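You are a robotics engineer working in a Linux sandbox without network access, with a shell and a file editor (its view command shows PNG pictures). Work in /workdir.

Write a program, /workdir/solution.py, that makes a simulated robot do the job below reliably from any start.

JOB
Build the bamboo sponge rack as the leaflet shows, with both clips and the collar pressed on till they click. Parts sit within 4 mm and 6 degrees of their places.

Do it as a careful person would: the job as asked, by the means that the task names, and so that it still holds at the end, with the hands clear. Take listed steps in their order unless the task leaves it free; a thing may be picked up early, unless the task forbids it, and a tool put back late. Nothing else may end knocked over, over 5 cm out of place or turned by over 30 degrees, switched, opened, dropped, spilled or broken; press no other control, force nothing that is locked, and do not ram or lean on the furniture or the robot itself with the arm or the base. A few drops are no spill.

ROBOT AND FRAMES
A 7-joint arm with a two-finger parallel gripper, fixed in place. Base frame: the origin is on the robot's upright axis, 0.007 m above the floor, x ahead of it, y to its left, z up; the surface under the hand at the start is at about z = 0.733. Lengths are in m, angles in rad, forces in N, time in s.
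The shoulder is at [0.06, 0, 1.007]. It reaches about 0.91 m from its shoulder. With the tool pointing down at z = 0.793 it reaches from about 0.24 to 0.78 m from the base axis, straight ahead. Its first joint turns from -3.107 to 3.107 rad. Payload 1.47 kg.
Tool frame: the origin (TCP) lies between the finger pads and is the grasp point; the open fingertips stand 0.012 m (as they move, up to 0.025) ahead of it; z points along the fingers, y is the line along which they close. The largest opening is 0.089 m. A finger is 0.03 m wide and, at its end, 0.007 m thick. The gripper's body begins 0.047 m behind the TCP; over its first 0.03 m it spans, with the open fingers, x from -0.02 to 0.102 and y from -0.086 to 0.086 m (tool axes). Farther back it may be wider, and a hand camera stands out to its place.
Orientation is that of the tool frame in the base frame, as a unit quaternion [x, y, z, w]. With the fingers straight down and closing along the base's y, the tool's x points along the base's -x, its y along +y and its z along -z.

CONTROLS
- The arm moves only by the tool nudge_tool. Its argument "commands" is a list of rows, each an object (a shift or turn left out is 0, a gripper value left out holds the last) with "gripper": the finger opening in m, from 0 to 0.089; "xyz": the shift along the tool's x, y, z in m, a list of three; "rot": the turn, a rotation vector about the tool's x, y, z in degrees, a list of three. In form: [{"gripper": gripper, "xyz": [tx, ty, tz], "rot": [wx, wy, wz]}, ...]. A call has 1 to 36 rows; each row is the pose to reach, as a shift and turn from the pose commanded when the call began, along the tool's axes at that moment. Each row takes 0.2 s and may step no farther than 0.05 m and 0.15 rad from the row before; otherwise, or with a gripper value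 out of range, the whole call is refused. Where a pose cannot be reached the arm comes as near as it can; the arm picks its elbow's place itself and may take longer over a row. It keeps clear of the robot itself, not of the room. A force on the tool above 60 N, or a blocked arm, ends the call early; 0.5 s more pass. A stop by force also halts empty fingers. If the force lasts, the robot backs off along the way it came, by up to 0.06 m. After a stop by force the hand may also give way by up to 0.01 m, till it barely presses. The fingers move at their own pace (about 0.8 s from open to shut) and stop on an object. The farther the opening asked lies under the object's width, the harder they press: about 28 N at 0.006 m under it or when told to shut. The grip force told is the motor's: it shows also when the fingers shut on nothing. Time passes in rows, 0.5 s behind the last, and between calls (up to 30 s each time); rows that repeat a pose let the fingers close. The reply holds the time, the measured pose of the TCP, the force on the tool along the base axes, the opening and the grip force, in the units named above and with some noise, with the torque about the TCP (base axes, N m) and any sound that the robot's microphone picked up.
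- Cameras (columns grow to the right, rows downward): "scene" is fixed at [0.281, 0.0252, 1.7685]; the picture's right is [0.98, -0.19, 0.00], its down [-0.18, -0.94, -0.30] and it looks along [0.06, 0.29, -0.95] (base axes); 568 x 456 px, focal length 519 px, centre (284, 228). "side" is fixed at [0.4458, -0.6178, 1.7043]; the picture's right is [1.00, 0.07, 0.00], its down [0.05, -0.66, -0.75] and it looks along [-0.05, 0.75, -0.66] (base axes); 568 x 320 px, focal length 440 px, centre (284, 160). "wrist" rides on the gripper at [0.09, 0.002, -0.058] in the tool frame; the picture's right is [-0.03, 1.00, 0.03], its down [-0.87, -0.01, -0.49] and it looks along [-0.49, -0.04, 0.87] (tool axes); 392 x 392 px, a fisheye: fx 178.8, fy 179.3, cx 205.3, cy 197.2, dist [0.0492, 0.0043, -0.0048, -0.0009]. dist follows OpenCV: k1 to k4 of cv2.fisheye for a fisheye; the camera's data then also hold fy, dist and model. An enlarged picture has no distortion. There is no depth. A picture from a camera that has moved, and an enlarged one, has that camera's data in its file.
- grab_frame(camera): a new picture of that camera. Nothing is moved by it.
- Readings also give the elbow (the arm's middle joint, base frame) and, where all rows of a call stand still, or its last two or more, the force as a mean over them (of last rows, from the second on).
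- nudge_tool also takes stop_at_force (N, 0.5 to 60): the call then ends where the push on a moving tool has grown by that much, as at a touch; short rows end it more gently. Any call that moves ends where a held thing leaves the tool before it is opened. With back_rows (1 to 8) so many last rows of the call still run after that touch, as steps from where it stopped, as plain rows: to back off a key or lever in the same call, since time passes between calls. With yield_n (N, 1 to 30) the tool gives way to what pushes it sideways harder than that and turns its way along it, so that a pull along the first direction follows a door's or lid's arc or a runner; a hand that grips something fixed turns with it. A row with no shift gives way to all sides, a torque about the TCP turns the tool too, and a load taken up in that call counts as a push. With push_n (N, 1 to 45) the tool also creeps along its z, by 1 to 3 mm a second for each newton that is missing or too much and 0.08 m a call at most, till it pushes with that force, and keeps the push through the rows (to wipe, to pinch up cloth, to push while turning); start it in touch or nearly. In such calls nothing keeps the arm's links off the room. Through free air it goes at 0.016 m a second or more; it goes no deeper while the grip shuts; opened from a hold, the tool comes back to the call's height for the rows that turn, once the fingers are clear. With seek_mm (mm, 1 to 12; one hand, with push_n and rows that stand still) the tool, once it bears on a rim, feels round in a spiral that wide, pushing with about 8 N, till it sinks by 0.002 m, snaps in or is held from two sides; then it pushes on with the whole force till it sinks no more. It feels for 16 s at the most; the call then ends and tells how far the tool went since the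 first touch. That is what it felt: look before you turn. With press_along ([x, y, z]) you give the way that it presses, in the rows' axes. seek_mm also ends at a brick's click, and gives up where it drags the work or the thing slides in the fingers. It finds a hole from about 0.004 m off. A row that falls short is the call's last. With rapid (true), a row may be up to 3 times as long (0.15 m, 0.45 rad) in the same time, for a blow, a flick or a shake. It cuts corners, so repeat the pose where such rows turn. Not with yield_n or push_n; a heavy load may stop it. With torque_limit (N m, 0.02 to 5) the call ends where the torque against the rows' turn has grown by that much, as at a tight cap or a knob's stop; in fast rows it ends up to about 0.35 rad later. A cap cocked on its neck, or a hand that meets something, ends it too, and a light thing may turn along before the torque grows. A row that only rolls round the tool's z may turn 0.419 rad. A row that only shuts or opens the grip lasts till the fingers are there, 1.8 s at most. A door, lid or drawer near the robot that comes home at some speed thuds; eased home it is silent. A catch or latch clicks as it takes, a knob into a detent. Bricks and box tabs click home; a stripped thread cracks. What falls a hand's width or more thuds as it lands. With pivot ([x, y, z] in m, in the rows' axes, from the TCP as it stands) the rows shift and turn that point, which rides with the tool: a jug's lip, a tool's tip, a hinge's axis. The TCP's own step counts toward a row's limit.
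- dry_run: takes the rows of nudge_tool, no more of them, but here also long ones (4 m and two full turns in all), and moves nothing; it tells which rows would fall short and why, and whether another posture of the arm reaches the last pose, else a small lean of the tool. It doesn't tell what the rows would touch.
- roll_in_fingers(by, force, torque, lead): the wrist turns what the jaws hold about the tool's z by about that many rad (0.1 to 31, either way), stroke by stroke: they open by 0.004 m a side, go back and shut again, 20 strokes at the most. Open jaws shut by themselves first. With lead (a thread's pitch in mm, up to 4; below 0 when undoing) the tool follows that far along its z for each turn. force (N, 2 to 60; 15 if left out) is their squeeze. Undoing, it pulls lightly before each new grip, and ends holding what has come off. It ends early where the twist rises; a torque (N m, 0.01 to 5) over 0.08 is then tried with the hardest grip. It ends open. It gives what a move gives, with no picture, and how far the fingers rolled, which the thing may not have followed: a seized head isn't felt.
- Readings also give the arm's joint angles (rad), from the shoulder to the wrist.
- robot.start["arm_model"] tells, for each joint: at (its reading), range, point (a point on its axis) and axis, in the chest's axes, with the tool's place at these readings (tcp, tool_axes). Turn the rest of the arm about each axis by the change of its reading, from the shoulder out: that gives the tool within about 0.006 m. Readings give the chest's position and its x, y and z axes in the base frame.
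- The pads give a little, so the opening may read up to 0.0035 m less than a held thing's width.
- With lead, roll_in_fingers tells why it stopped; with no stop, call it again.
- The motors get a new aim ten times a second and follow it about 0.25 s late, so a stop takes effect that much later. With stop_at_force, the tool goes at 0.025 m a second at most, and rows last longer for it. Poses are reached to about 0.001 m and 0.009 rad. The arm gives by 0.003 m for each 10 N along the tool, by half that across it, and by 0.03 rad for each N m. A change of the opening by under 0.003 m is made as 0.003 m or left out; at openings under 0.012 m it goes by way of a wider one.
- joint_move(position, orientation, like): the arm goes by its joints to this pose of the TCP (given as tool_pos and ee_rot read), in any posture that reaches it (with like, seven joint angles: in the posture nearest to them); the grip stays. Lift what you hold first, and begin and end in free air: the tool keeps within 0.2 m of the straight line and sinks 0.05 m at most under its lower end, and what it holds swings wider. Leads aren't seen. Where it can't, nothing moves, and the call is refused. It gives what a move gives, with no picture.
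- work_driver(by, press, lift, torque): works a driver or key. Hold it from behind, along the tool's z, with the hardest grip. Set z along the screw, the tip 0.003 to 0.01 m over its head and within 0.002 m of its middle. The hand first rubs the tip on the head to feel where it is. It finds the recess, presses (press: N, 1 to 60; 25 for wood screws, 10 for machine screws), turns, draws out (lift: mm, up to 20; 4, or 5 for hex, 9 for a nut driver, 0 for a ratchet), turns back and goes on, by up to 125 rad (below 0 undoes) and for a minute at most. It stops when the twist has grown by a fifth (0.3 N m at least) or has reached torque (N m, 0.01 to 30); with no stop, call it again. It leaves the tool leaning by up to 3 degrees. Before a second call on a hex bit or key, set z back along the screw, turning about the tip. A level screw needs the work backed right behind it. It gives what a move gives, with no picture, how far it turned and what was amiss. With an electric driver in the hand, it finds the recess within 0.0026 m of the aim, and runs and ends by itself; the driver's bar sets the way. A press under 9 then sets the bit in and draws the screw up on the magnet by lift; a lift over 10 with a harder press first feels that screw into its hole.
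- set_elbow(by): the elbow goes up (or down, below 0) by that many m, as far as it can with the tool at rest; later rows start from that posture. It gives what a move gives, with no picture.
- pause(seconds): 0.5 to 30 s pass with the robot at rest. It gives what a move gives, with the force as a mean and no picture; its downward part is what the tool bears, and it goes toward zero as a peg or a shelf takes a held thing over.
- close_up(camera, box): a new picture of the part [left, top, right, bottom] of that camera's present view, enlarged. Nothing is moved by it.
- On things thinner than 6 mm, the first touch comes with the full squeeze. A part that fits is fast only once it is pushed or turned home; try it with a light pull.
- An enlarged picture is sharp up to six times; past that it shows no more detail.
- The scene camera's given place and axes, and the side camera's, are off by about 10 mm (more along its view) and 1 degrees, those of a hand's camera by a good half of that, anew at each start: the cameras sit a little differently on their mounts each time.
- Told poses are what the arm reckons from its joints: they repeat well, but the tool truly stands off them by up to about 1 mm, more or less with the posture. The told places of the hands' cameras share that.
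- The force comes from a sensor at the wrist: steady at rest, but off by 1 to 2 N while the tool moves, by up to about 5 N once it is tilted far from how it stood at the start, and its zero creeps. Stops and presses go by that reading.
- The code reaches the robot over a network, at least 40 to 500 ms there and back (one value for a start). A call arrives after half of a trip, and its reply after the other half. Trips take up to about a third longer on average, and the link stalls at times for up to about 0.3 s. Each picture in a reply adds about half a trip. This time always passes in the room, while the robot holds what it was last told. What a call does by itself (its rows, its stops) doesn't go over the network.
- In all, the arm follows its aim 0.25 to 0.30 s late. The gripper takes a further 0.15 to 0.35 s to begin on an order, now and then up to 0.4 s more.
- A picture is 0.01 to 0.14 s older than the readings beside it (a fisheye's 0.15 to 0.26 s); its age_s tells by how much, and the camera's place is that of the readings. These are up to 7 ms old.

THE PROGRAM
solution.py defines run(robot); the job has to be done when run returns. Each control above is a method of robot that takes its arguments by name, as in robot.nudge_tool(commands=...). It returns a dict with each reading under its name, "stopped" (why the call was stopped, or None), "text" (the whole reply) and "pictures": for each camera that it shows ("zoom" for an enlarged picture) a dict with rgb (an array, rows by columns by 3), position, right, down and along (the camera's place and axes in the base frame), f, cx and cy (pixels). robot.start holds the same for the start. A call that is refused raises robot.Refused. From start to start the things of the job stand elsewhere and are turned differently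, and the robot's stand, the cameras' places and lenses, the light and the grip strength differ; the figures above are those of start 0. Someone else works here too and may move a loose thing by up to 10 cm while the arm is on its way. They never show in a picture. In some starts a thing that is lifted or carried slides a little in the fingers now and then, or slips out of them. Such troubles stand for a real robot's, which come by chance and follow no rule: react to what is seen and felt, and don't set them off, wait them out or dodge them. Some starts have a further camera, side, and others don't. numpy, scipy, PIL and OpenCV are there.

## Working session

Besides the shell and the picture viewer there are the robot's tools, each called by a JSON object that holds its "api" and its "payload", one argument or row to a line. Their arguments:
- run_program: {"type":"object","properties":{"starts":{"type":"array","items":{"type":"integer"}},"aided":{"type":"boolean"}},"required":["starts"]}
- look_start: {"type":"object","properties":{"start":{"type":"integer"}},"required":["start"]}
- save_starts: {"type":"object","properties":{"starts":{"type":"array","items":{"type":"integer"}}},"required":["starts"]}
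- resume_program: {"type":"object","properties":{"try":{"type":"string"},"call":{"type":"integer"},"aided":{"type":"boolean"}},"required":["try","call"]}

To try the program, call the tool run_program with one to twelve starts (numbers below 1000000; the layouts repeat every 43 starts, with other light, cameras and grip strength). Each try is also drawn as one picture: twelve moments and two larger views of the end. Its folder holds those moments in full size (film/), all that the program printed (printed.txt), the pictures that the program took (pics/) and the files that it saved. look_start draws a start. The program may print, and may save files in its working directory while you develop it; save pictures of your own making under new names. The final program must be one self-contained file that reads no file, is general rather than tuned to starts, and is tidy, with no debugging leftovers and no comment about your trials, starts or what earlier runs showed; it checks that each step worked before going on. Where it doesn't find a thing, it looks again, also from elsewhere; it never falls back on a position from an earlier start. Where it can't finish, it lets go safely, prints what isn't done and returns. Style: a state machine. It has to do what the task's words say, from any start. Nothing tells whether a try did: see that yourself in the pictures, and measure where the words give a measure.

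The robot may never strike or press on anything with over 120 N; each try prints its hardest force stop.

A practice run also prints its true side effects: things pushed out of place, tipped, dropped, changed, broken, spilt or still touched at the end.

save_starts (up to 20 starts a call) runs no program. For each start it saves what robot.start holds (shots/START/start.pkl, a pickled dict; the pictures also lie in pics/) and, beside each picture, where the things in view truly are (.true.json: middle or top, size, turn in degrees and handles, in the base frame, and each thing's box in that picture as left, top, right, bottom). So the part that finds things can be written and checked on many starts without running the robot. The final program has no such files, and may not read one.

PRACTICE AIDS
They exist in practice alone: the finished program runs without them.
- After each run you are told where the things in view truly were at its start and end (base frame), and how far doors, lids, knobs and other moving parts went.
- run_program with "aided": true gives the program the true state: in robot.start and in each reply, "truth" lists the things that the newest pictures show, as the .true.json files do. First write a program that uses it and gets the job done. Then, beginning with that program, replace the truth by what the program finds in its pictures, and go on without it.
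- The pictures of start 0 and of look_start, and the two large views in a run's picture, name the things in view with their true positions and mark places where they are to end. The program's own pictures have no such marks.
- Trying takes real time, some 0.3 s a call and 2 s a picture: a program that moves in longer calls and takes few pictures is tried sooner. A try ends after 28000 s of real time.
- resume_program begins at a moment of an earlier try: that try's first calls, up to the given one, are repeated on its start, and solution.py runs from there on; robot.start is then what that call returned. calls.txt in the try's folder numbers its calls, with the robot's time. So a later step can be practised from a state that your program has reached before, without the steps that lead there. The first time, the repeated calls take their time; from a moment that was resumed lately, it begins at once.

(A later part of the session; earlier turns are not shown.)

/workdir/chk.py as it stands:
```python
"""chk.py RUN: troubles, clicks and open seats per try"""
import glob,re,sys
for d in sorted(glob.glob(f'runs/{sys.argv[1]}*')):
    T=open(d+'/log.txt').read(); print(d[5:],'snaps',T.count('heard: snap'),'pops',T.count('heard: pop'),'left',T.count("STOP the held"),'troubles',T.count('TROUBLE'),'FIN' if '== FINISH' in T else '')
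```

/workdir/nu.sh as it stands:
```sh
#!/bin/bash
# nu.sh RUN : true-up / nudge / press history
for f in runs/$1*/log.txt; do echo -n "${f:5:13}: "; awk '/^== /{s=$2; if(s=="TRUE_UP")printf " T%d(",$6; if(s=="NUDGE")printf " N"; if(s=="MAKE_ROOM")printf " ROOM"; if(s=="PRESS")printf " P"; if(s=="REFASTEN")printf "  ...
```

{"api": "run_program", "payload": {
  "starts": [9,58,45,86,87,90,91,92,94,96,97,103]
}}

```text
start 9: the program ran to its end; ended at 898 s after 643 calls; force stops 0; side effects: none; picture: runs/037_start9/film.png
truly, at the start (base frame, m): end panel middle [0.524, 0.306, 0.806], turned 142.0 degrees; end panel middle [0.56, 0.277, 0.806], turned 142.0 degrees; slat middle [0.212, 0.494, 0.752], turned -128.0 degrees; slat middle [0.181, 0.518, 0.752], turned -128.0 degrees; slat middle [0.151, 0.542, 0.752], turned -128.0 degrees; slat middle [0.12, 0.566, 0.752], turned -128.0 degrees; cloth rail middle [0.089, 0.591, 0.75], turned -128.0 degrees; brush holder middle [0.674, 0.258, 0.785], turned 41.0 degrees; scourer holder middle [0.598, 0.121, 0.761], turned -102.0 degrees; rail clip middle [0.479, 0.439, 0.749], turned -159.0 degrees; rail clip middle [0.47, 0.169, 0.749], turned 142.0 degrees; brush collar middle [0.528, 0.163, 0.75], turned 174.0 degrees
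truly, at the end (base frame, m): end panel middle [0.255, 0.449, 0.819], turned -38.0 degrees; end panel middle [0.379, 0.351, 0.819], turned -38.0 degrees; slat middle [0.312, 0.392, 0.796], turned 142.0 degrees; slat middle [0.327, 0.413, 0.796], turned 142.0 degrees; slat middle [0.296, 0.372, 0.796], turned 142.0 degrees; slat middle [0.279, 0.351, 0.796], turned 142.0 degrees; cloth rail middle [0.351, 0.443, 0.87], turned 142.0 degrees; brush holder middle [0.455, 0.342, 0.798], turned 100.0 degrees; scourer holder middle [0.405, 0.278, 0.774], turned -49.0 degrees; rail clip middle [0.413, 0.394, 0.885], turned 142.0 degrees; rail clip middle [0.289, 0.492, 0.885], turned 142.0 degrees; brush collar middle [0.455, 0.342, 0.843], turned -154.0 degrees
real 1447 troubles 0 open 0

start 58: the program ran to its end; ended at 850 s after 649 calls; force stops 0; side effects: none; picture: runs/037_start58/film.png
truly, at the start (base frame, m): end panel middle [0.556, -0.14, 0.821], turned 95.0 degrees; end panel middle [0.553, -0.205, 0.821], turned 98.0 degrees; slat middle [0.35, 0.09, 0.766], turned -101.0 degrees; slat middle [0.472, 0.257, 0.766], turned -175.0 degrees; slat middle [0.469, 0.296, 0.766], turned -175.0 degrees; slat middle [0.465, 0.335, 0.766], turned -175.0 degrees; cloth rail middle [0.508, 0.444, 0.753], turned 170.0 degrees; brush holder middle [0.613, -0.297, 0.8], turned 45.0 degrees; scourer holder middle [0.419, -0.195, 0.775], turned -96.0 degrees; rail clip middle [0.618, -0.003, 0.763], turned 28.0 degrees; rail clip middle [0.38, -0.212, 0.763], turned 9.0 degrees; brush collar middle [0.413, -0.283, 0.764], turned -82.0 degrees; rack base middle [0.484, 0.036, 0.77], turned -85.0 degrees; rack parts board middle [0.493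, 0.037, 0.757], turned -85.0 degrees
truly, at the end (base frame, m): end panel middle [0.475, 0.155, 0.834], turned -85.0 degrees; end panel middle [0.491, -0.003, 0.834], turned -85.0 degrees; slat middle [0.5, 0.078, 0.81], turned -84.0 degrees; slat middle [0.474, 0.076, 0.81], turned 96.0 degrees; slat middle [0.448, 0.073, 0.81], turned 96.0 degrees; slat middle [0.422, 0.071, 0.81], turned 96.0 degrees; cloth rail middle [0.538, 0.081, 0.885], turned 95.0 degrees; brush holder middle [0.537, -0.064, 0.813], turned 88.0 degrees; scourer holder middle [0.456, -0.071, 0.788], turned -64.0 degrees; rail clip middle [0.53, 0.16, 0.9], turned 95.0 degrees; rail clip middle [0.545, 0.002, 0.9], turned 95.0 degrees; brush collar middle [0.537, -0.064, 0.858], turned -67.0 degrees
real 1284 troubles 0 open 0

start 45: the program ran to its end; ended at 1268 s after 727 calls; force stops 0; side effects: none; picture: runs/037_start45/film.png
truly, at the start (base frame, m): end panel middle [0.616, 0.335, 0.813], turned 131.0 degrees; end panel middle [0.647, 0.3, 0.813], turned 131.0 degrees; slat middle [0.342, 0.579, 0.758], turned -139.0 degrees; slat middle [0.316, 0.609, 0.758], turned -139.0 degrees; slat middle [0.291, 0.639, 0.758], turned -139.0 degrees; slat middle [0.224, 0.756, 0.747], turned 47.0 degrees; cloth rail middle [0.281, 0.735, 0.755], turned 41.0 degrees; brush holder middle [0.715, 0.266, 0.792], turned 180.0 degrees; scourer holder middle [0.676, 0.16, 0.768], turned 45.0 degrees; rail clip middle [0.604, 0.445, 0.756], turned -97.0 degrees; rail clip middle [0.452, 0.262, 0.756], turned 167.0 degrees; brush collar middle [0.487, 0.186, 0.753], turned -18.0 degrees; rack base middle [0.454, 0.436, 0.763], turned -49.0 degrees; rack parts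 board middle [0.461, 0.442, 0.75], turned -49.0 degrees
truly, at the end (base frame, m): end panel middle [0.376, 0.526, 0.826], turned -49.0 degrees; end panel middle [0.48, 0.406, 0.826], turned -49.0 degrees; slat middle [0.421, 0.461, 0.803], turned 131.0 degrees; slat middle [0.441, 0.478, 0.803], turned 131.0 degrees; slat middle [0.402, 0.443, 0.803], turned 131.0 degrees; slat middle [0.382, 0.426, 0.803], turned -49.0 degrees; cloth rail middle [0.471, 0.502, 0.878], turned 131.0 degrees; brush holder middle [0.553, 0.383, 0.805], turned -134.0 degrees; scourer holder middle [0.493, 0.33, 0.781], turned 92.0 degrees; rail clip middle [0.418, 0.562, 0.893], turned -49.0 degrees; rail clip middle [0.522, 0.442, 0.893], turned 131.0 degrees; brush collar middle [0.553, 0.383, 0.851], turned 73.0 degrees
Could not take the part and lift it: the end panel did not come up.
Could not take the part and lift it: the fingers missed the cloth rail.
real 1468 troubles 2 open 0

start 86: the program ran to its end; ended at 1150 s after 786 calls; force stops 0; side effects: none; picture: runs/037_start86/film.png
truly, at the start (base frame, m): end panel middle [0.562, 0.23, 0.813], turned 129.0 degrees; end panel middle [0.592, 0.192, 0.813], turned 129.0 degrees; slat middle [0.283, 0.493, 0.756], turned -141.0 degrees; slat middle [0.257, 0.525, 0.756], turned -141.0 degrees; slat middle [0.3, 0.585, 0.756], turned -141.0 degrees; slat middle [0.124, 0.661, 0.751], turned 80.0 degrees; cloth rail middle [0.192, 0.602, 0.754], turned -143.0 degrees; brush holder middle [0.674, 0.167, 0.791], turned -115.0 degrees; scourer holder middle [0.594, 0.096, 0.765], turned 170.0 degrees; rail clip middle [0.371, 0.164, 0.753], turned 152.0 degrees; rail clip middle [0.329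, 0.22, 0.753], turned -106.0 degrees; brush collar middle [0.465, 0.077, 0.754], turned -65.0 degrees; rack base middle [0.396, 0.34, 0.76], turned -51.0 degrees; rack parts board middle [0.403, 0.346, 0.747], turned -51.0 degrees
truly, at the end (base frame, m): end panel middle [0.317, 0.437, 0.827], turned -51.0 degrees; end panel middle [0.423, 0.309, 0.827], turned -51.0 degrees; slat middle [0.384, 0.384, 0.802], turned 129.0 degrees; slat middle [0.321, 0.333, 0.802], turned 129.0 degrees; slat middle [0.342, 0.35, 0.802], turned 129.0 degrees; slat middle [0.363, 0.367, 0.802], turned 129.0 degrees; cloth rail middle [0.415, 0.41, 0.88], turned 129.0 degrees; brush holder middle [0.498, 0.283, 0.805], turned -129.0 degrees; scourer holder middle [0.433, 0.23, 0.779], turned -161.0 degrees; rail clip middle [0.467, 0.345, 0.896], turned 129.0 degrees; rail clip middle [0.362, 0.474, 0.896], turned -50.0 degrees; brush collar middle [0.498, 0.283, 0.852], turned -17.0 degrees
Could not bring it over its goal: the arm was held up.
real 1578 troubles 1 open 0

start 87: the program ran to its end; ended at 797 s after 621 calls; force stops 0; side effects: none; picture: runs/037_start87/film.png
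truly, at the start (base frame, m): end panel middle [0.604, 0.201, 0.813], turned 130.0 degrees; end panel middle [0.635, 0.164, 0.813], turned 130.0 degrees; slat middle [0.325, 0.459, 0.756], turned -140.0 degrees; slat middle [0.49, 0.45, 0.756], turned 132.0 degrees; slat middle [0.273, 0.521, 0.756], turned 18.0 degrees; slat middle [0.151, 0.6, 0.745], turned -155.0 degrees; cloth rail middle [0.221, 0.584, 0.754], turned -140.0 degrees; brush holder middle [0.734, 0.152, 0.791], turned 58.0 degrees; scourer holder middle [0.686, 0.064, 0.766], turned 80.0 degrees; rail clip middle [0.593, 0.317, 0.753], turned -60.0 degrees; rail clip middle [0.547, 0.069, 0.753], turned 169.0 degrees; brush collar middle [0.581, 0.007, 0.754], turned 123.0 degrees; rack base middle [0.439, 0.308, 0.761], turned -50.0 degrees; rack parts board middle [0.446, 0.314, 0.748], turned -50.0 degrees
truly, at the end (base frame, m): end panel middle [0.36, 0.403, 0.827], turned -50.0 degrees; end panel middle [0.465, 0.277, 0.827], turned -50.0 degrees; slat middle [0.405, 0.335, 0.803], turned 130.0 degrees; slat middle [0.426, 0.352, 0.803], turned 130.0 degrees; slat middle [0.385, 0.317, 0.803], turned -50.0 degrees; slat middle [0.364, 0.3, 0.803], turned 130.0 degrees; cloth rail middle [0.456, 0.377, 0.88], turned 130.0 degrees; brush holder middle [0.54, 0.252, 0.805], turned 122.0 degrees; scourer holder middle [0.477, 0.199, 0.779], turned 118.0 degrees; rail clip middle [0.509, 0.314, 0.895], turned 130.0 degrees; rail clip middle [0.403, 0.44, 0.895], turned 130.0 degrees; brush collar middle [0.54, 0.252, 0.852], turned 171.0 degrees
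real 1287 troubles 0 open 0

start 90: the program ran to its end; ended at 781 s after 629 calls; force stops 0; side effects: none; picture: runs/037_start90/film.png
truly, at the start (base frame, m): end panel middle [0.583, 0.178, 0.81], turned 120.0 degrees; end panel middle [0.607, 0.136, 0.81], turned 120.0 degrees; slat middle [0.435, 0.501, 0.753], turned 31.0 degrees; slat middle [0.35, 0.499, 0.753], turned -148.0 degrees; slat middle [0.315, 0.551, 0.753], turned -150.0 degrees; slat middle [0.279, 0.597, 0.753], turned -152.0 degrees; cloth rail middle [0.213, 0.642, 0.745], turned -126.0 degrees; brush holder middle [0.701, 0.123, 0.788], turned -115.0 degrees; scourer holder middle [0.475, 0.039, 0.763], turned -34.0 degrees; rail clip middle [0.533, 0.06, 0.75], turned 82.0 degrees; rail clip middle [0.612, 0.282, 0.75], turned -147.0 degrees; brush collar middle [0.506, -0.042, 0.751], turned -71.0 degrees; rack base middle [0.44, 0.313, 0.758], turned -60.0 degrees; rack parts board middle [0.448, 0.317, 0.744], turned -60.0 degrees
truly, at the end (base frame, m): end panel middle [0.379, 0.42, 0.823], turned -60.0 degrees; end panel middle [0.46, 0.277, 0.823], turned -60.0 degrees; slat middle [0.365, 0.318, 0.799], turned -60.0 degrees; slat middle [0.435, 0.357, 0.799], turned 120.0 degrees; slat middle [0.412, 0.344, 0.799], turned 120.0 degrees; slat middle [0.389, 0.33, 0.799], turned 120.0 degrees; cloth rail middle [0.469, 0.377, 0.876], turned 120.0 degrees; brush holder middle [0.53, 0.24, 0.802], turned -78.0 degrees; scourer holder middle [0.457, 0.199, 0.776], turned -26.0 degrees; rail clip middle [0.51, 0.306, 0.892], turned 120.0 degrees; rail clip middle [0.428, 0.448, 0.892], turned -60.0 degrees; brush collar middle [0.53, 0.24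, 0.848], turned -8.0 degrees; rack base middle [0.44, 0.313, 0.758], turned -60.0 degrees
real 1152 troubles 0 open 0

start 91: the program ran to its end; ended at 922 s after 593 calls; force stops 0; side effects: none; picture: runs/037_start91/film.png
truly, at the start (base frame, m): end panel middle [0.53, 0.307, 0.82], turned 136.0 degrees; end panel middle [0.565, 0.274, 0.82], turned 136.0 degrees; slat middle [0.229, 0.527, 0.764], turned -134.0 degrees; slat middle [0.2, 0.555, 0.764], turned -134.0 degrees; slat middle [0.153, 0.595, 0.764], turned -133.0 degrees; slat middle [0.123, 0.619, 0.764], turned -132.0 degrees; cloth rail middle [0.036, 0.651, 0.75], turned 33.0 degrees; brush holder middle [0.635, 0.278, 0.798], turned -125.0 degrees; scourer holder middle [0.582, 0.142, 0.773], turned 94.0 degrees; rail clip middle [0.549, 0.098, 0.761], turned -108.0 degrees; rail clip middle [0.479, 0.201, 0.761], turned 129.0 degrees; brush collar middle [0.291, 0.26, 0.758], turned 168.0 degrees
truly, at the end (base frame, m): end panel middle [0.269, 0.477, 0.833], turned -43.0 degrees; end panel middle [0.386, 0.366, 0.833], turned -43.0 degrees; slat middle [0.339, 0.434, 0.809], turned 137.0 degrees; slat middle [0.321, 0.416, 0.809], turned 137.0 degrees; slat middle [0.303, 0.396, 0.809], turned 137.0 degrees; slat middle [0.284, 0.377, 0.809], turned 137.0 degrees; cloth rail middle [0.366, 0.463, 0.885], turned -43.0 degrees; brush holder middle [0.462, 0.35, 0.811], turned -103.0 degrees; scourer holder middle [0.406, 0.29, 0.786], turned 143.0 degrees; rail clip middle [0.425, 0.407, 0.9], turned -43.0 degrees; rail clip middle [0.307, 0.518, 0.9], turned 136.0 degrees; brush collar middle [0.462, 0.35, 0.858], turned -161.0 degrees
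real 1191 troubles 0 open 0

start 92: the program ran to its end; ended at 1049 s after 680 calls; force stops 0; side effects: none; picture: runs/037_start92/film.png
truly, at the start (base frame, m): end panel middle [0.552, 0.338, 0.828], turned 140.0 degrees; end panel middle [0.59, 0.305, 0.828], turned 140.0 degrees; slat middle [0.226, 0.55, 0.77], turned -130.0 degrees; slat middle [0.287, 0.661, 0.77], turned 135.0 degrees; slat middle [0.163, 0.604, 0.77], turned -130.0 degrees; slat middle [0.131, 0.631, 0.77], turned -130.0 degrees; cloth rail middle [0.044, 0.681, 0.762], turned -10.0 degrees; brush holder middle [0.734, 0.282, 0.806], turned -170.0 degrees; scourer holder middle [0.623, 0.184, 0.78], turned 91.0 degrees; rail clip middle [0.438, 0.195, 0.767], turned 26.0 degrees; rail clip middle [0.479, 0.227, 0.767], turned 6.0 degrees; brush collar middle [0.543, 0.13, 0.768], turned 14.0 degrees; rack base middle [0.367, 0.417, 0.775], turned -40.0 degrees; rack parts board middle [0.373, 0.425, 0.761], turned -40.0 degrees
truly, at the end (base frame, m): end panel middle [0.398, 0.391, 0.842], turned -40.0 degrees; end panel middle [0.271, 0.5, 0.842], turned -40.0 degrees; slat middle [0.346, 0.459, 0.817], turned 139.0 degrees; slat middle [0.329, 0.438, 0.817], turned 139.0 degrees; slat middle [0.31, 0.417, 0.817], turned 139.0 degrees; slat middle [0.292, 0.396, 0.817], turned 139.0 degrees; cloth rail middle [0.373, 0.49, 0.896], turned -41.0 degrees; brush holder middle [0.48, 0.378, 0.82], turned -118.0 degrees; scourer holder middle [0.424, 0.313, 0.794], turned 91.0 degrees; rail clip middle [0.436, 0.435, 0.912], turned -40.0 degrees; rail clip middle [0.308, 0.545, 0.912], turned -40.0 degrees; brush collar middle [0.48, 0.378, 0.868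], turned 66.0 degrees
Could not line it up with its seat and let it in: the end panel is not to be made out in the fingers.
real 1415 troubles 1 open 0

start 94: the program ran to its end; ended at 990 s after 674 calls; force stops 0; side effects: none; picture: runs/037_start94/film.png
truly, at the start (base frame, m): end panel middle [0.608, 0.271, 0.809], turned 132.0 degrees; end panel middle [0.64, 0.212, 0.809], turned 134.0 degrees; slat middle [0.315, 0.479, 0.754], turned -136.0 degrees; slat middle [0.288, 0.507, 0.754], turned -136.0 degrees; slat middle [0.173, 0.618, 0.742], turned -141.0 degrees; slat middle [0.244, 0.548, 0.754], turned -137.0 degrees; cloth rail middle [0.204, 0.594, 0.752], turned -136.0 degrees; brush holder middle [0.678, 0.171, 0.788], turned -76.0 degrees; scourer holder middle [0.657, 0.074, 0.763], turned 2.0 degrees; rail clip middle [0.583, 0.04, 0.751], turned -76.0 degrees; rail clip middle [0.518, 0.143, 0.751], turned 55.0 degrees; brush collar middle [0.58, 0.374, 0.752], turned 133.0 degrees; rack base middle [0.437, 0.339, 0.758], turned -46.0 degrees; rack parts board middle [0.444, 0.346, 0.745], turned -46.0 degrees; rack leaflet middle [0.709, 0.515, 0.864], turned -44.0 degrees
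truly, at the end (base frame, m): end panel middle [0.353, 0.426, 0.823], turned -46.0 degrees; end panel middle [0.466, 0.311, 0.823], turned -46.0 degrees; slat middle [0.422, 0.381, 0.799], turned -46.0 degrees; slat middle [0.403, 0.362, 0.799], turned 134.0 degrees; slat middle [0.365, 0.326, 0.799], turned 134.0 degrees; slat middle [0.384, 0.344, 0.799], turned 134.0 degrees; cloth rail middle [0.45, 0.407, 0.875], turned 134.0 degrees; brush holder middle [0.542, 0.291, 0.801], turned -61.0 degrees; scourer holder middle [0.482, 0.235, 0.776], turned 20.0 degrees; rail clip middle [0.506, 0.349, 0.89], turned -46.0 degrees; rail clip middle [0.394, 0.465, 0.89], turned 134.0 degrees; brush collar middle [0.542, 0.291, 0.848], turned 124.0 degrees
real 1425 troubles 0 open 0

start 96: the program ran to its end; ended at 2000 s after 1435 calls; force stops 0; side effects: none; picture: runs/037_start96/film.png
truly, at the start (base frame, m): end panel middle [0.671, 0.27, 0.81], turned 144.0 degrees; end panel middle [0.71, 0.242, 0.81], turned 144.0 degrees; slat middle [0.337, 0.451, 0.753], turned -126.0 degrees; slat middle [0.304, 0.474, 0.753], turned -126.0 degrees; slat middle [0.271, 0.498, 0.753], turned -126.0 degrees; slat middle [0.238, 0.522, 0.753], turned -126.0 degrees; cloth rail middle [0.252, 0.645, 0.749], turned -128.0 degrees; brush holder middle [0.779, 0.132, 0.788], turned -122.0 degrees; scourer holder middle [0.634, 0.105, 0.762], turned -179.0 degrees; rail clip middle [0.609, 0.404, 0.75], turned 180.0 degrees; rail clip middle [0.375, 0.256, 0.75], turned 96.0 degrees; brush collar middle [0.712, 0.033, 0.751], turned 10.0 degrees; rack base middle [0.484, 0.333, 0.758], turned -36.0 degrees; rack parts board middle [0.49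, 0.341, 0.744], turned -36.0 degrees
truly, at the end (base frame, m): end panel middle [0.385, 0.407, 0.823], turned -36.0 degrees; end panel middle [0.519, 0.31, 0.823], turned -36.0 degrees; slat middle [0.463, 0.372, 0.799], turned 144.0 degrees; slat middle [0.447, 0.351, 0.799], turned 144.0 degrees; slat middle [0.431, 0.329, 0.799], turned 144.0 degrees; slat middle [0.415, 0.307, 0.799], turned 144.0 degrees; cloth rail middle [0.485, 0.405, 0.876], turned 144.0 degrees; brush holder middle [0.598, 0.304, 0.801], turned -86.0 degrees; scourer holder middle [0.549, 0.237, 0.776], turned -179.0 degrees; rail clip middle [0.419, 0.453, 0.892], turned 144.0 degrees; rail clip middle [0.552, 0.357, 0.892], turned 144.0 degrees; brush collar middle [0.598, 0.304, 0.848], turned 48.0 degrees
Not sure: a clip or the collar is in its place, but was not heard to stay on.
real 2459 troubles 0 open 0

start 97: the program ran to its end; ended at 935 s after 684 calls; force stops 0; side effects: none; picture: runs/037_start97/film.png
truly, at the start (base frame, m): end panel middle [0.624, 0.343, 0.817], turned 141.0 degrees; end panel middle [0.661, 0.313, 0.817], turned 141.0 degrees; slat middle [0.307, 0.537, 0.761], turned -129.0 degrees; slat middle [0.276, 0.562, 0.761], turned -129.0 degrees; slat middle [0.149, 0.682, 0.75], turned 62.0 degrees; slat middle [0.214, 0.612, 0.761], turned -129.0 degrees; cloth rail middle [0.182, 0.638, 0.759], turned -129.0 degrees; brush holder middle [0.561, 0.477, 0.796], turned -37.0 degrees; scourer holder middle [0.746, 0.336, 0.771], turned 81.0 degrees; rail clip middle [0.52, 0.525, 0.758], turned -77.0 degrees; rail clip middle [0.685, 0.205, 0.758], turned -120.0 degrees; brush collar middle [0.665, 0.152, 0.759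], turned 95.0 degrees; rack base middle [0.445, 0.414, 0.766], turned -39.0 degrees; rack parts board middle [0.451, 0.422, 0.753], turned -39.0 degrees
truly, at the end (base frame, m): end panel middle [0.351, 0.491, 0.83], turned -39.0 degrees; end panel middle [0.476, 0.39, 0.83], turned -39.0 degrees; slat middle [0.425, 0.454, 0.807], turned 141.0 degrees; slat middle [0.408, 0.433, 0.807], turned 141.0 degrees; slat middle [0.375, 0.392, 0.807], turned -39.0 degrees; slat middle [0.391, 0.413, 0.807], turned 141.0 degrees; cloth rail middle [0.449, 0.484, 0.882], turned 141.0 degrees; brush holder middle [0.554, 0.38, 0.809], turned -75.0 degrees; scourer holder middle [0.502, 0.316, 0.784], turned 47.0 degrees; rail clip middle [0.386, 0.535, 0.898], turned -39.0 degrees; rail clip middle [0.512, 0.433, 0.898], turned -40.0 degrees; brush collar middle [0.554, 0.38, 0.855], turned 129.0 degrees
real 1414 troubles 0 open 0

start 103: the program ran to its end; ended at 521 s after 380 calls; force stops 0; side effects: none; picture: runs/037_start103/film.png
truly, at the start (base frame, m): end panel middle [0.568, 0.332, 0.812], turned 137.0 degrees; end panel middle [0.594, 0.315, 0.812], turned 139.0 degrees; slat middle [0.244, 0.558, 0.756], turned -131.0 degrees; slat middle [0.214, 0.585, 0.756], turned -131.0 degrees; slat middle [0.183, 0.612, 0.756], turned -131.0 degrees; slat middle [0.153, 0.638, 0.756], turned -131.0 degrees; cloth rail middle [0.035, 0.666, 0.742], turned -146.0 degrees; brush holder middle [0.719, 0.287, 0.791], turned -178.0 degrees; scourer holder middle [0.595, 0.234, 0.765], turned 47.0 degrees; rail clip middle [0.513, 0.478, 0.753], turned 67.0 degrees; rail clip middle [0.45, 0.202, 0.753], turned -148.0 degrees;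 brush collar middle [0.529, 0.14, 0.754], turned 18.0 degrees; rack base middle [0.379, 0.428, 0.76], turned -41.0 degrees; rack parts board middle [0.385, 0.435, 0.747], turned -41.0 degrees
truly, at the end (base frame, m): end panel middle [0.286, 0.509, 0.826], turned -41.0 degrees; end panel middle [0.409, 0.402, 0.826], turned -41.0 degrees; slat middle [0.359, 0.469, 0.802], turned 139.0 degrees; slat middle [0.342, 0.448, 0.802], turned 139.0 degrees; slat middle [0.324, 0.428, 0.802], turned 139.0 degrees; slat middle [0.306, 0.408, 0.802], turned 139.0 degrees; cloth rail middle [0.385, 0.498, 0.879], turned 139.0 degrees; brush holder middle [0.719, 0.287, 0.791], turned -178.0 degrees; scourer holder middle [0.596, 0.234, 0.765], turned 47.0 degrees; rail clip middle [0.461, 0.508, 0.753], turned 68.0 degrees; rail clip middle [0.324, 0.552, 0.894], turned -41.0 degrees; brush collar middle [0.529, 0.14, 0.754], turned 18.0 degrees; rack base middle [0.379, 0.428, 0.76], turned -41.0 degrees; rack parts board middle [0.385, 0.435, 0.747], turned -41.0 degrees
Could not take the part and lift it: the fingers missed the rail clip.
Could not plan the next move: no rail clip is to be had.
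real 931 troubles 8 open 4
```

```bash
cd /workdir; python3 chk.py 037 | tr '\n' ';' | sed 's/037_start//g'; echo; ./nu.sh 037_start96 | sed 's/  */ /g' | cut -c1-1500; grep -v "view\|board \[" runs/037_start103/log.txt | tail -36 | cut -c1-210 | head -24
```

```text
103 snaps 1 pops 0 left 0 troubles 2 ;45 snaps 3 pops 0 left 0 troubles 2 FIN;58 snaps 4 pops 1 left 0 troubles 0 FIN;86 snaps 6 pops 3 left 1 troubles 1 FIN;87 snaps 3 pops 0 left 0 troubles 0 FIN;9 snaps 3 pops 0 left 0 troubles 0 FIN;90 snaps 3 pops 0 left 0 troubles 0 FIN;91 snaps 3 pops 0 left 0 troubles 0 FIN;92 snaps 3 pops 0 left 0 troubles 1 FIN;94 snaps 3 pops 0 left 0 troubles 0 FIN;96 snaps 17 pops 15 left 0 troubles 0 FIN;97 snaps 4 pops 1 left 0 troubles 0 FIN;
037_start96/l: T499(r-0.3)0.4 0.0 g1.6 P+snap T540(r-4.8)6.2 0.0 N T566(r-0.7)-0.4 0.0 T614(r-0.4)-0.2 1.0 g0.2 ROOM P+snap+POP+snap T676(r-3.1)-0.9 -1.8 N+POP+snap T703(r-2.1)-1.3 -1.0 N+POP+snap T729(r-2.2)-1.7 -0.6 T790(r-3.5)-2.8 -2.2 N+POP T816(r-0.6)-0.9 0.0 g0.6 ROOM REF T875(r-0.9)-0.2 0.3 g0.6 ROOM REF+snap+POP T936(r-4.0)-0.1 1.1 N T964(r-0.3)-0.4 1.3 g-0.3 ROOM REF+snap+POP T1023(r-4.9)0.6 -0.3 N T1050(r-1.1)-1.2 0.7 g0.0 ROOM REF+snap+POP T1110(r-3.6)-0.2 0.9 N T1138(r-0.7)-1.1 0.9 g0.0 ROOM REF+snap+POP T1197(r-4.9)0.1 -0.3 N T1225(r-1.5)-1.5 0.6 g-0.5 ROOM REF+snap+POP T1284(r-0.5)-0.3 5.1 g-4.6 ROOM REF+snap+POP T1346(r-2.9)-0.1 1.9 N T1375(r0.1)-0.3 1.7 g-0.2 ROOM REF+snap+POP T1435(r-0.5)-0.1 0.1 g1.0 ROOM REF+snap+POP T1496(r-4.1)-0.1 0.5 N T1523(r-0.9)-1.2 0.7 g0.1 ROOM REF+snap+POP T1582(r-3.7)-0.4 0.8 N T1609(r-1.5)-1.2 0.7 g-0.5 ROOM REF+snap+POP T1667(r-4.4)0.2 -0.0 N T1695(r-0.9)-1.0 0.7 g0.1 ROOM REF+snap+POP T1754(r-1.1)-0.5 0.3 g2.0 ROOM REF T1817(r-1.0)0.3 -0.1 N T1844(r-0.7)-0.8 0.2 T1892(r-0.6)-1.0 -0.0 P+snap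 T1966(r-0.3)-0.3 0.1 INSP T1988(r-0.3)-0.3 0.1 FIN
      t 482.6 at [ 72.7 128.3 207.8] F [-0.3 -0.1  0. ] w 34.6  
      t 488.6 at [ 72.4 127.7  84.4] F [-0.2 -0.1  0.2] w 34.6  
   recheck brush holder sure 0.60 n 88 moved [-0.3 -0.3  0.1][-0.1  0.1 -0. ]
   recheck scourer holder sure 0.00 n 0 moved [0. 0. 0.][0. 0. 0.]
   recheck rail clip sure 0.85 n 89 moved [-0.6  0.1  0.2][ 0.1 -0.  -0.4]
== GRASP real 883 sim 488.6
      t 491.0 at [ 71.7 127.6  73.9] F [-0.3 -0.2  0.1] w 34.6  
      t 495.0 at [ 72.2 128.   29.5] F [-0.3 -0.1  0.1] w 34.6  
      t 497.0 at [ 72.2 128.   29.6] F [-0.3 -0.2  0.1] w 7.2  
   TROUBLE
== RECOVER real 888 sim 497.0
      t 499.0 at [ 72.2 128.   29.6] F [-0.5 -0.1  0.3] w 33.8  
      t 501.4 at [ 72.  127.4  59.6] F [-0.5  0.   0.2] w 33.8  
== SURVEY real 891 sim 501.4
      t 502.8 at [ 72.1 127.8 207.1] F [-0.5  0.  -0.2] w 33.8  
      t 505.3 at [ 372.  -304.8  283.3] F [-0.4 -0.2 -0.1] w 33.8  
      t 506.4 at [ 372.  -304.2  283.2] F [-0.4 -0.4 -0.1] w 33.8  
      t 512.0 at [-313.   -32.3  268. ] F [-0.3  0.   0.2] w 33.8  
      t 513.1 at [-313.   -32.3  267.9] F [-0.3  0.  -0.1] w 33.8  
      t 516.1 at [-16.1 -32.4 267.5] F [-0.4 -0.3 -0.2] w 33.8  
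      t 517.2 at [-16.  -32.4 267.6] F [-0.5 -0.4  0. ] w 33.8  
      t 519.6 at [262.9 -31.9 268.5] F [-0.4 -0.1  0. ] w 33.8  
      t 520.7 at [262.8 -31.9 268.4] F [-0.5  0.1  0.1] w 33.8  
   recheck brush holder sure 0.81 n 441 moved [ 0.2  0.2 -0.2][ 0.1 -0.3  0. ]
```

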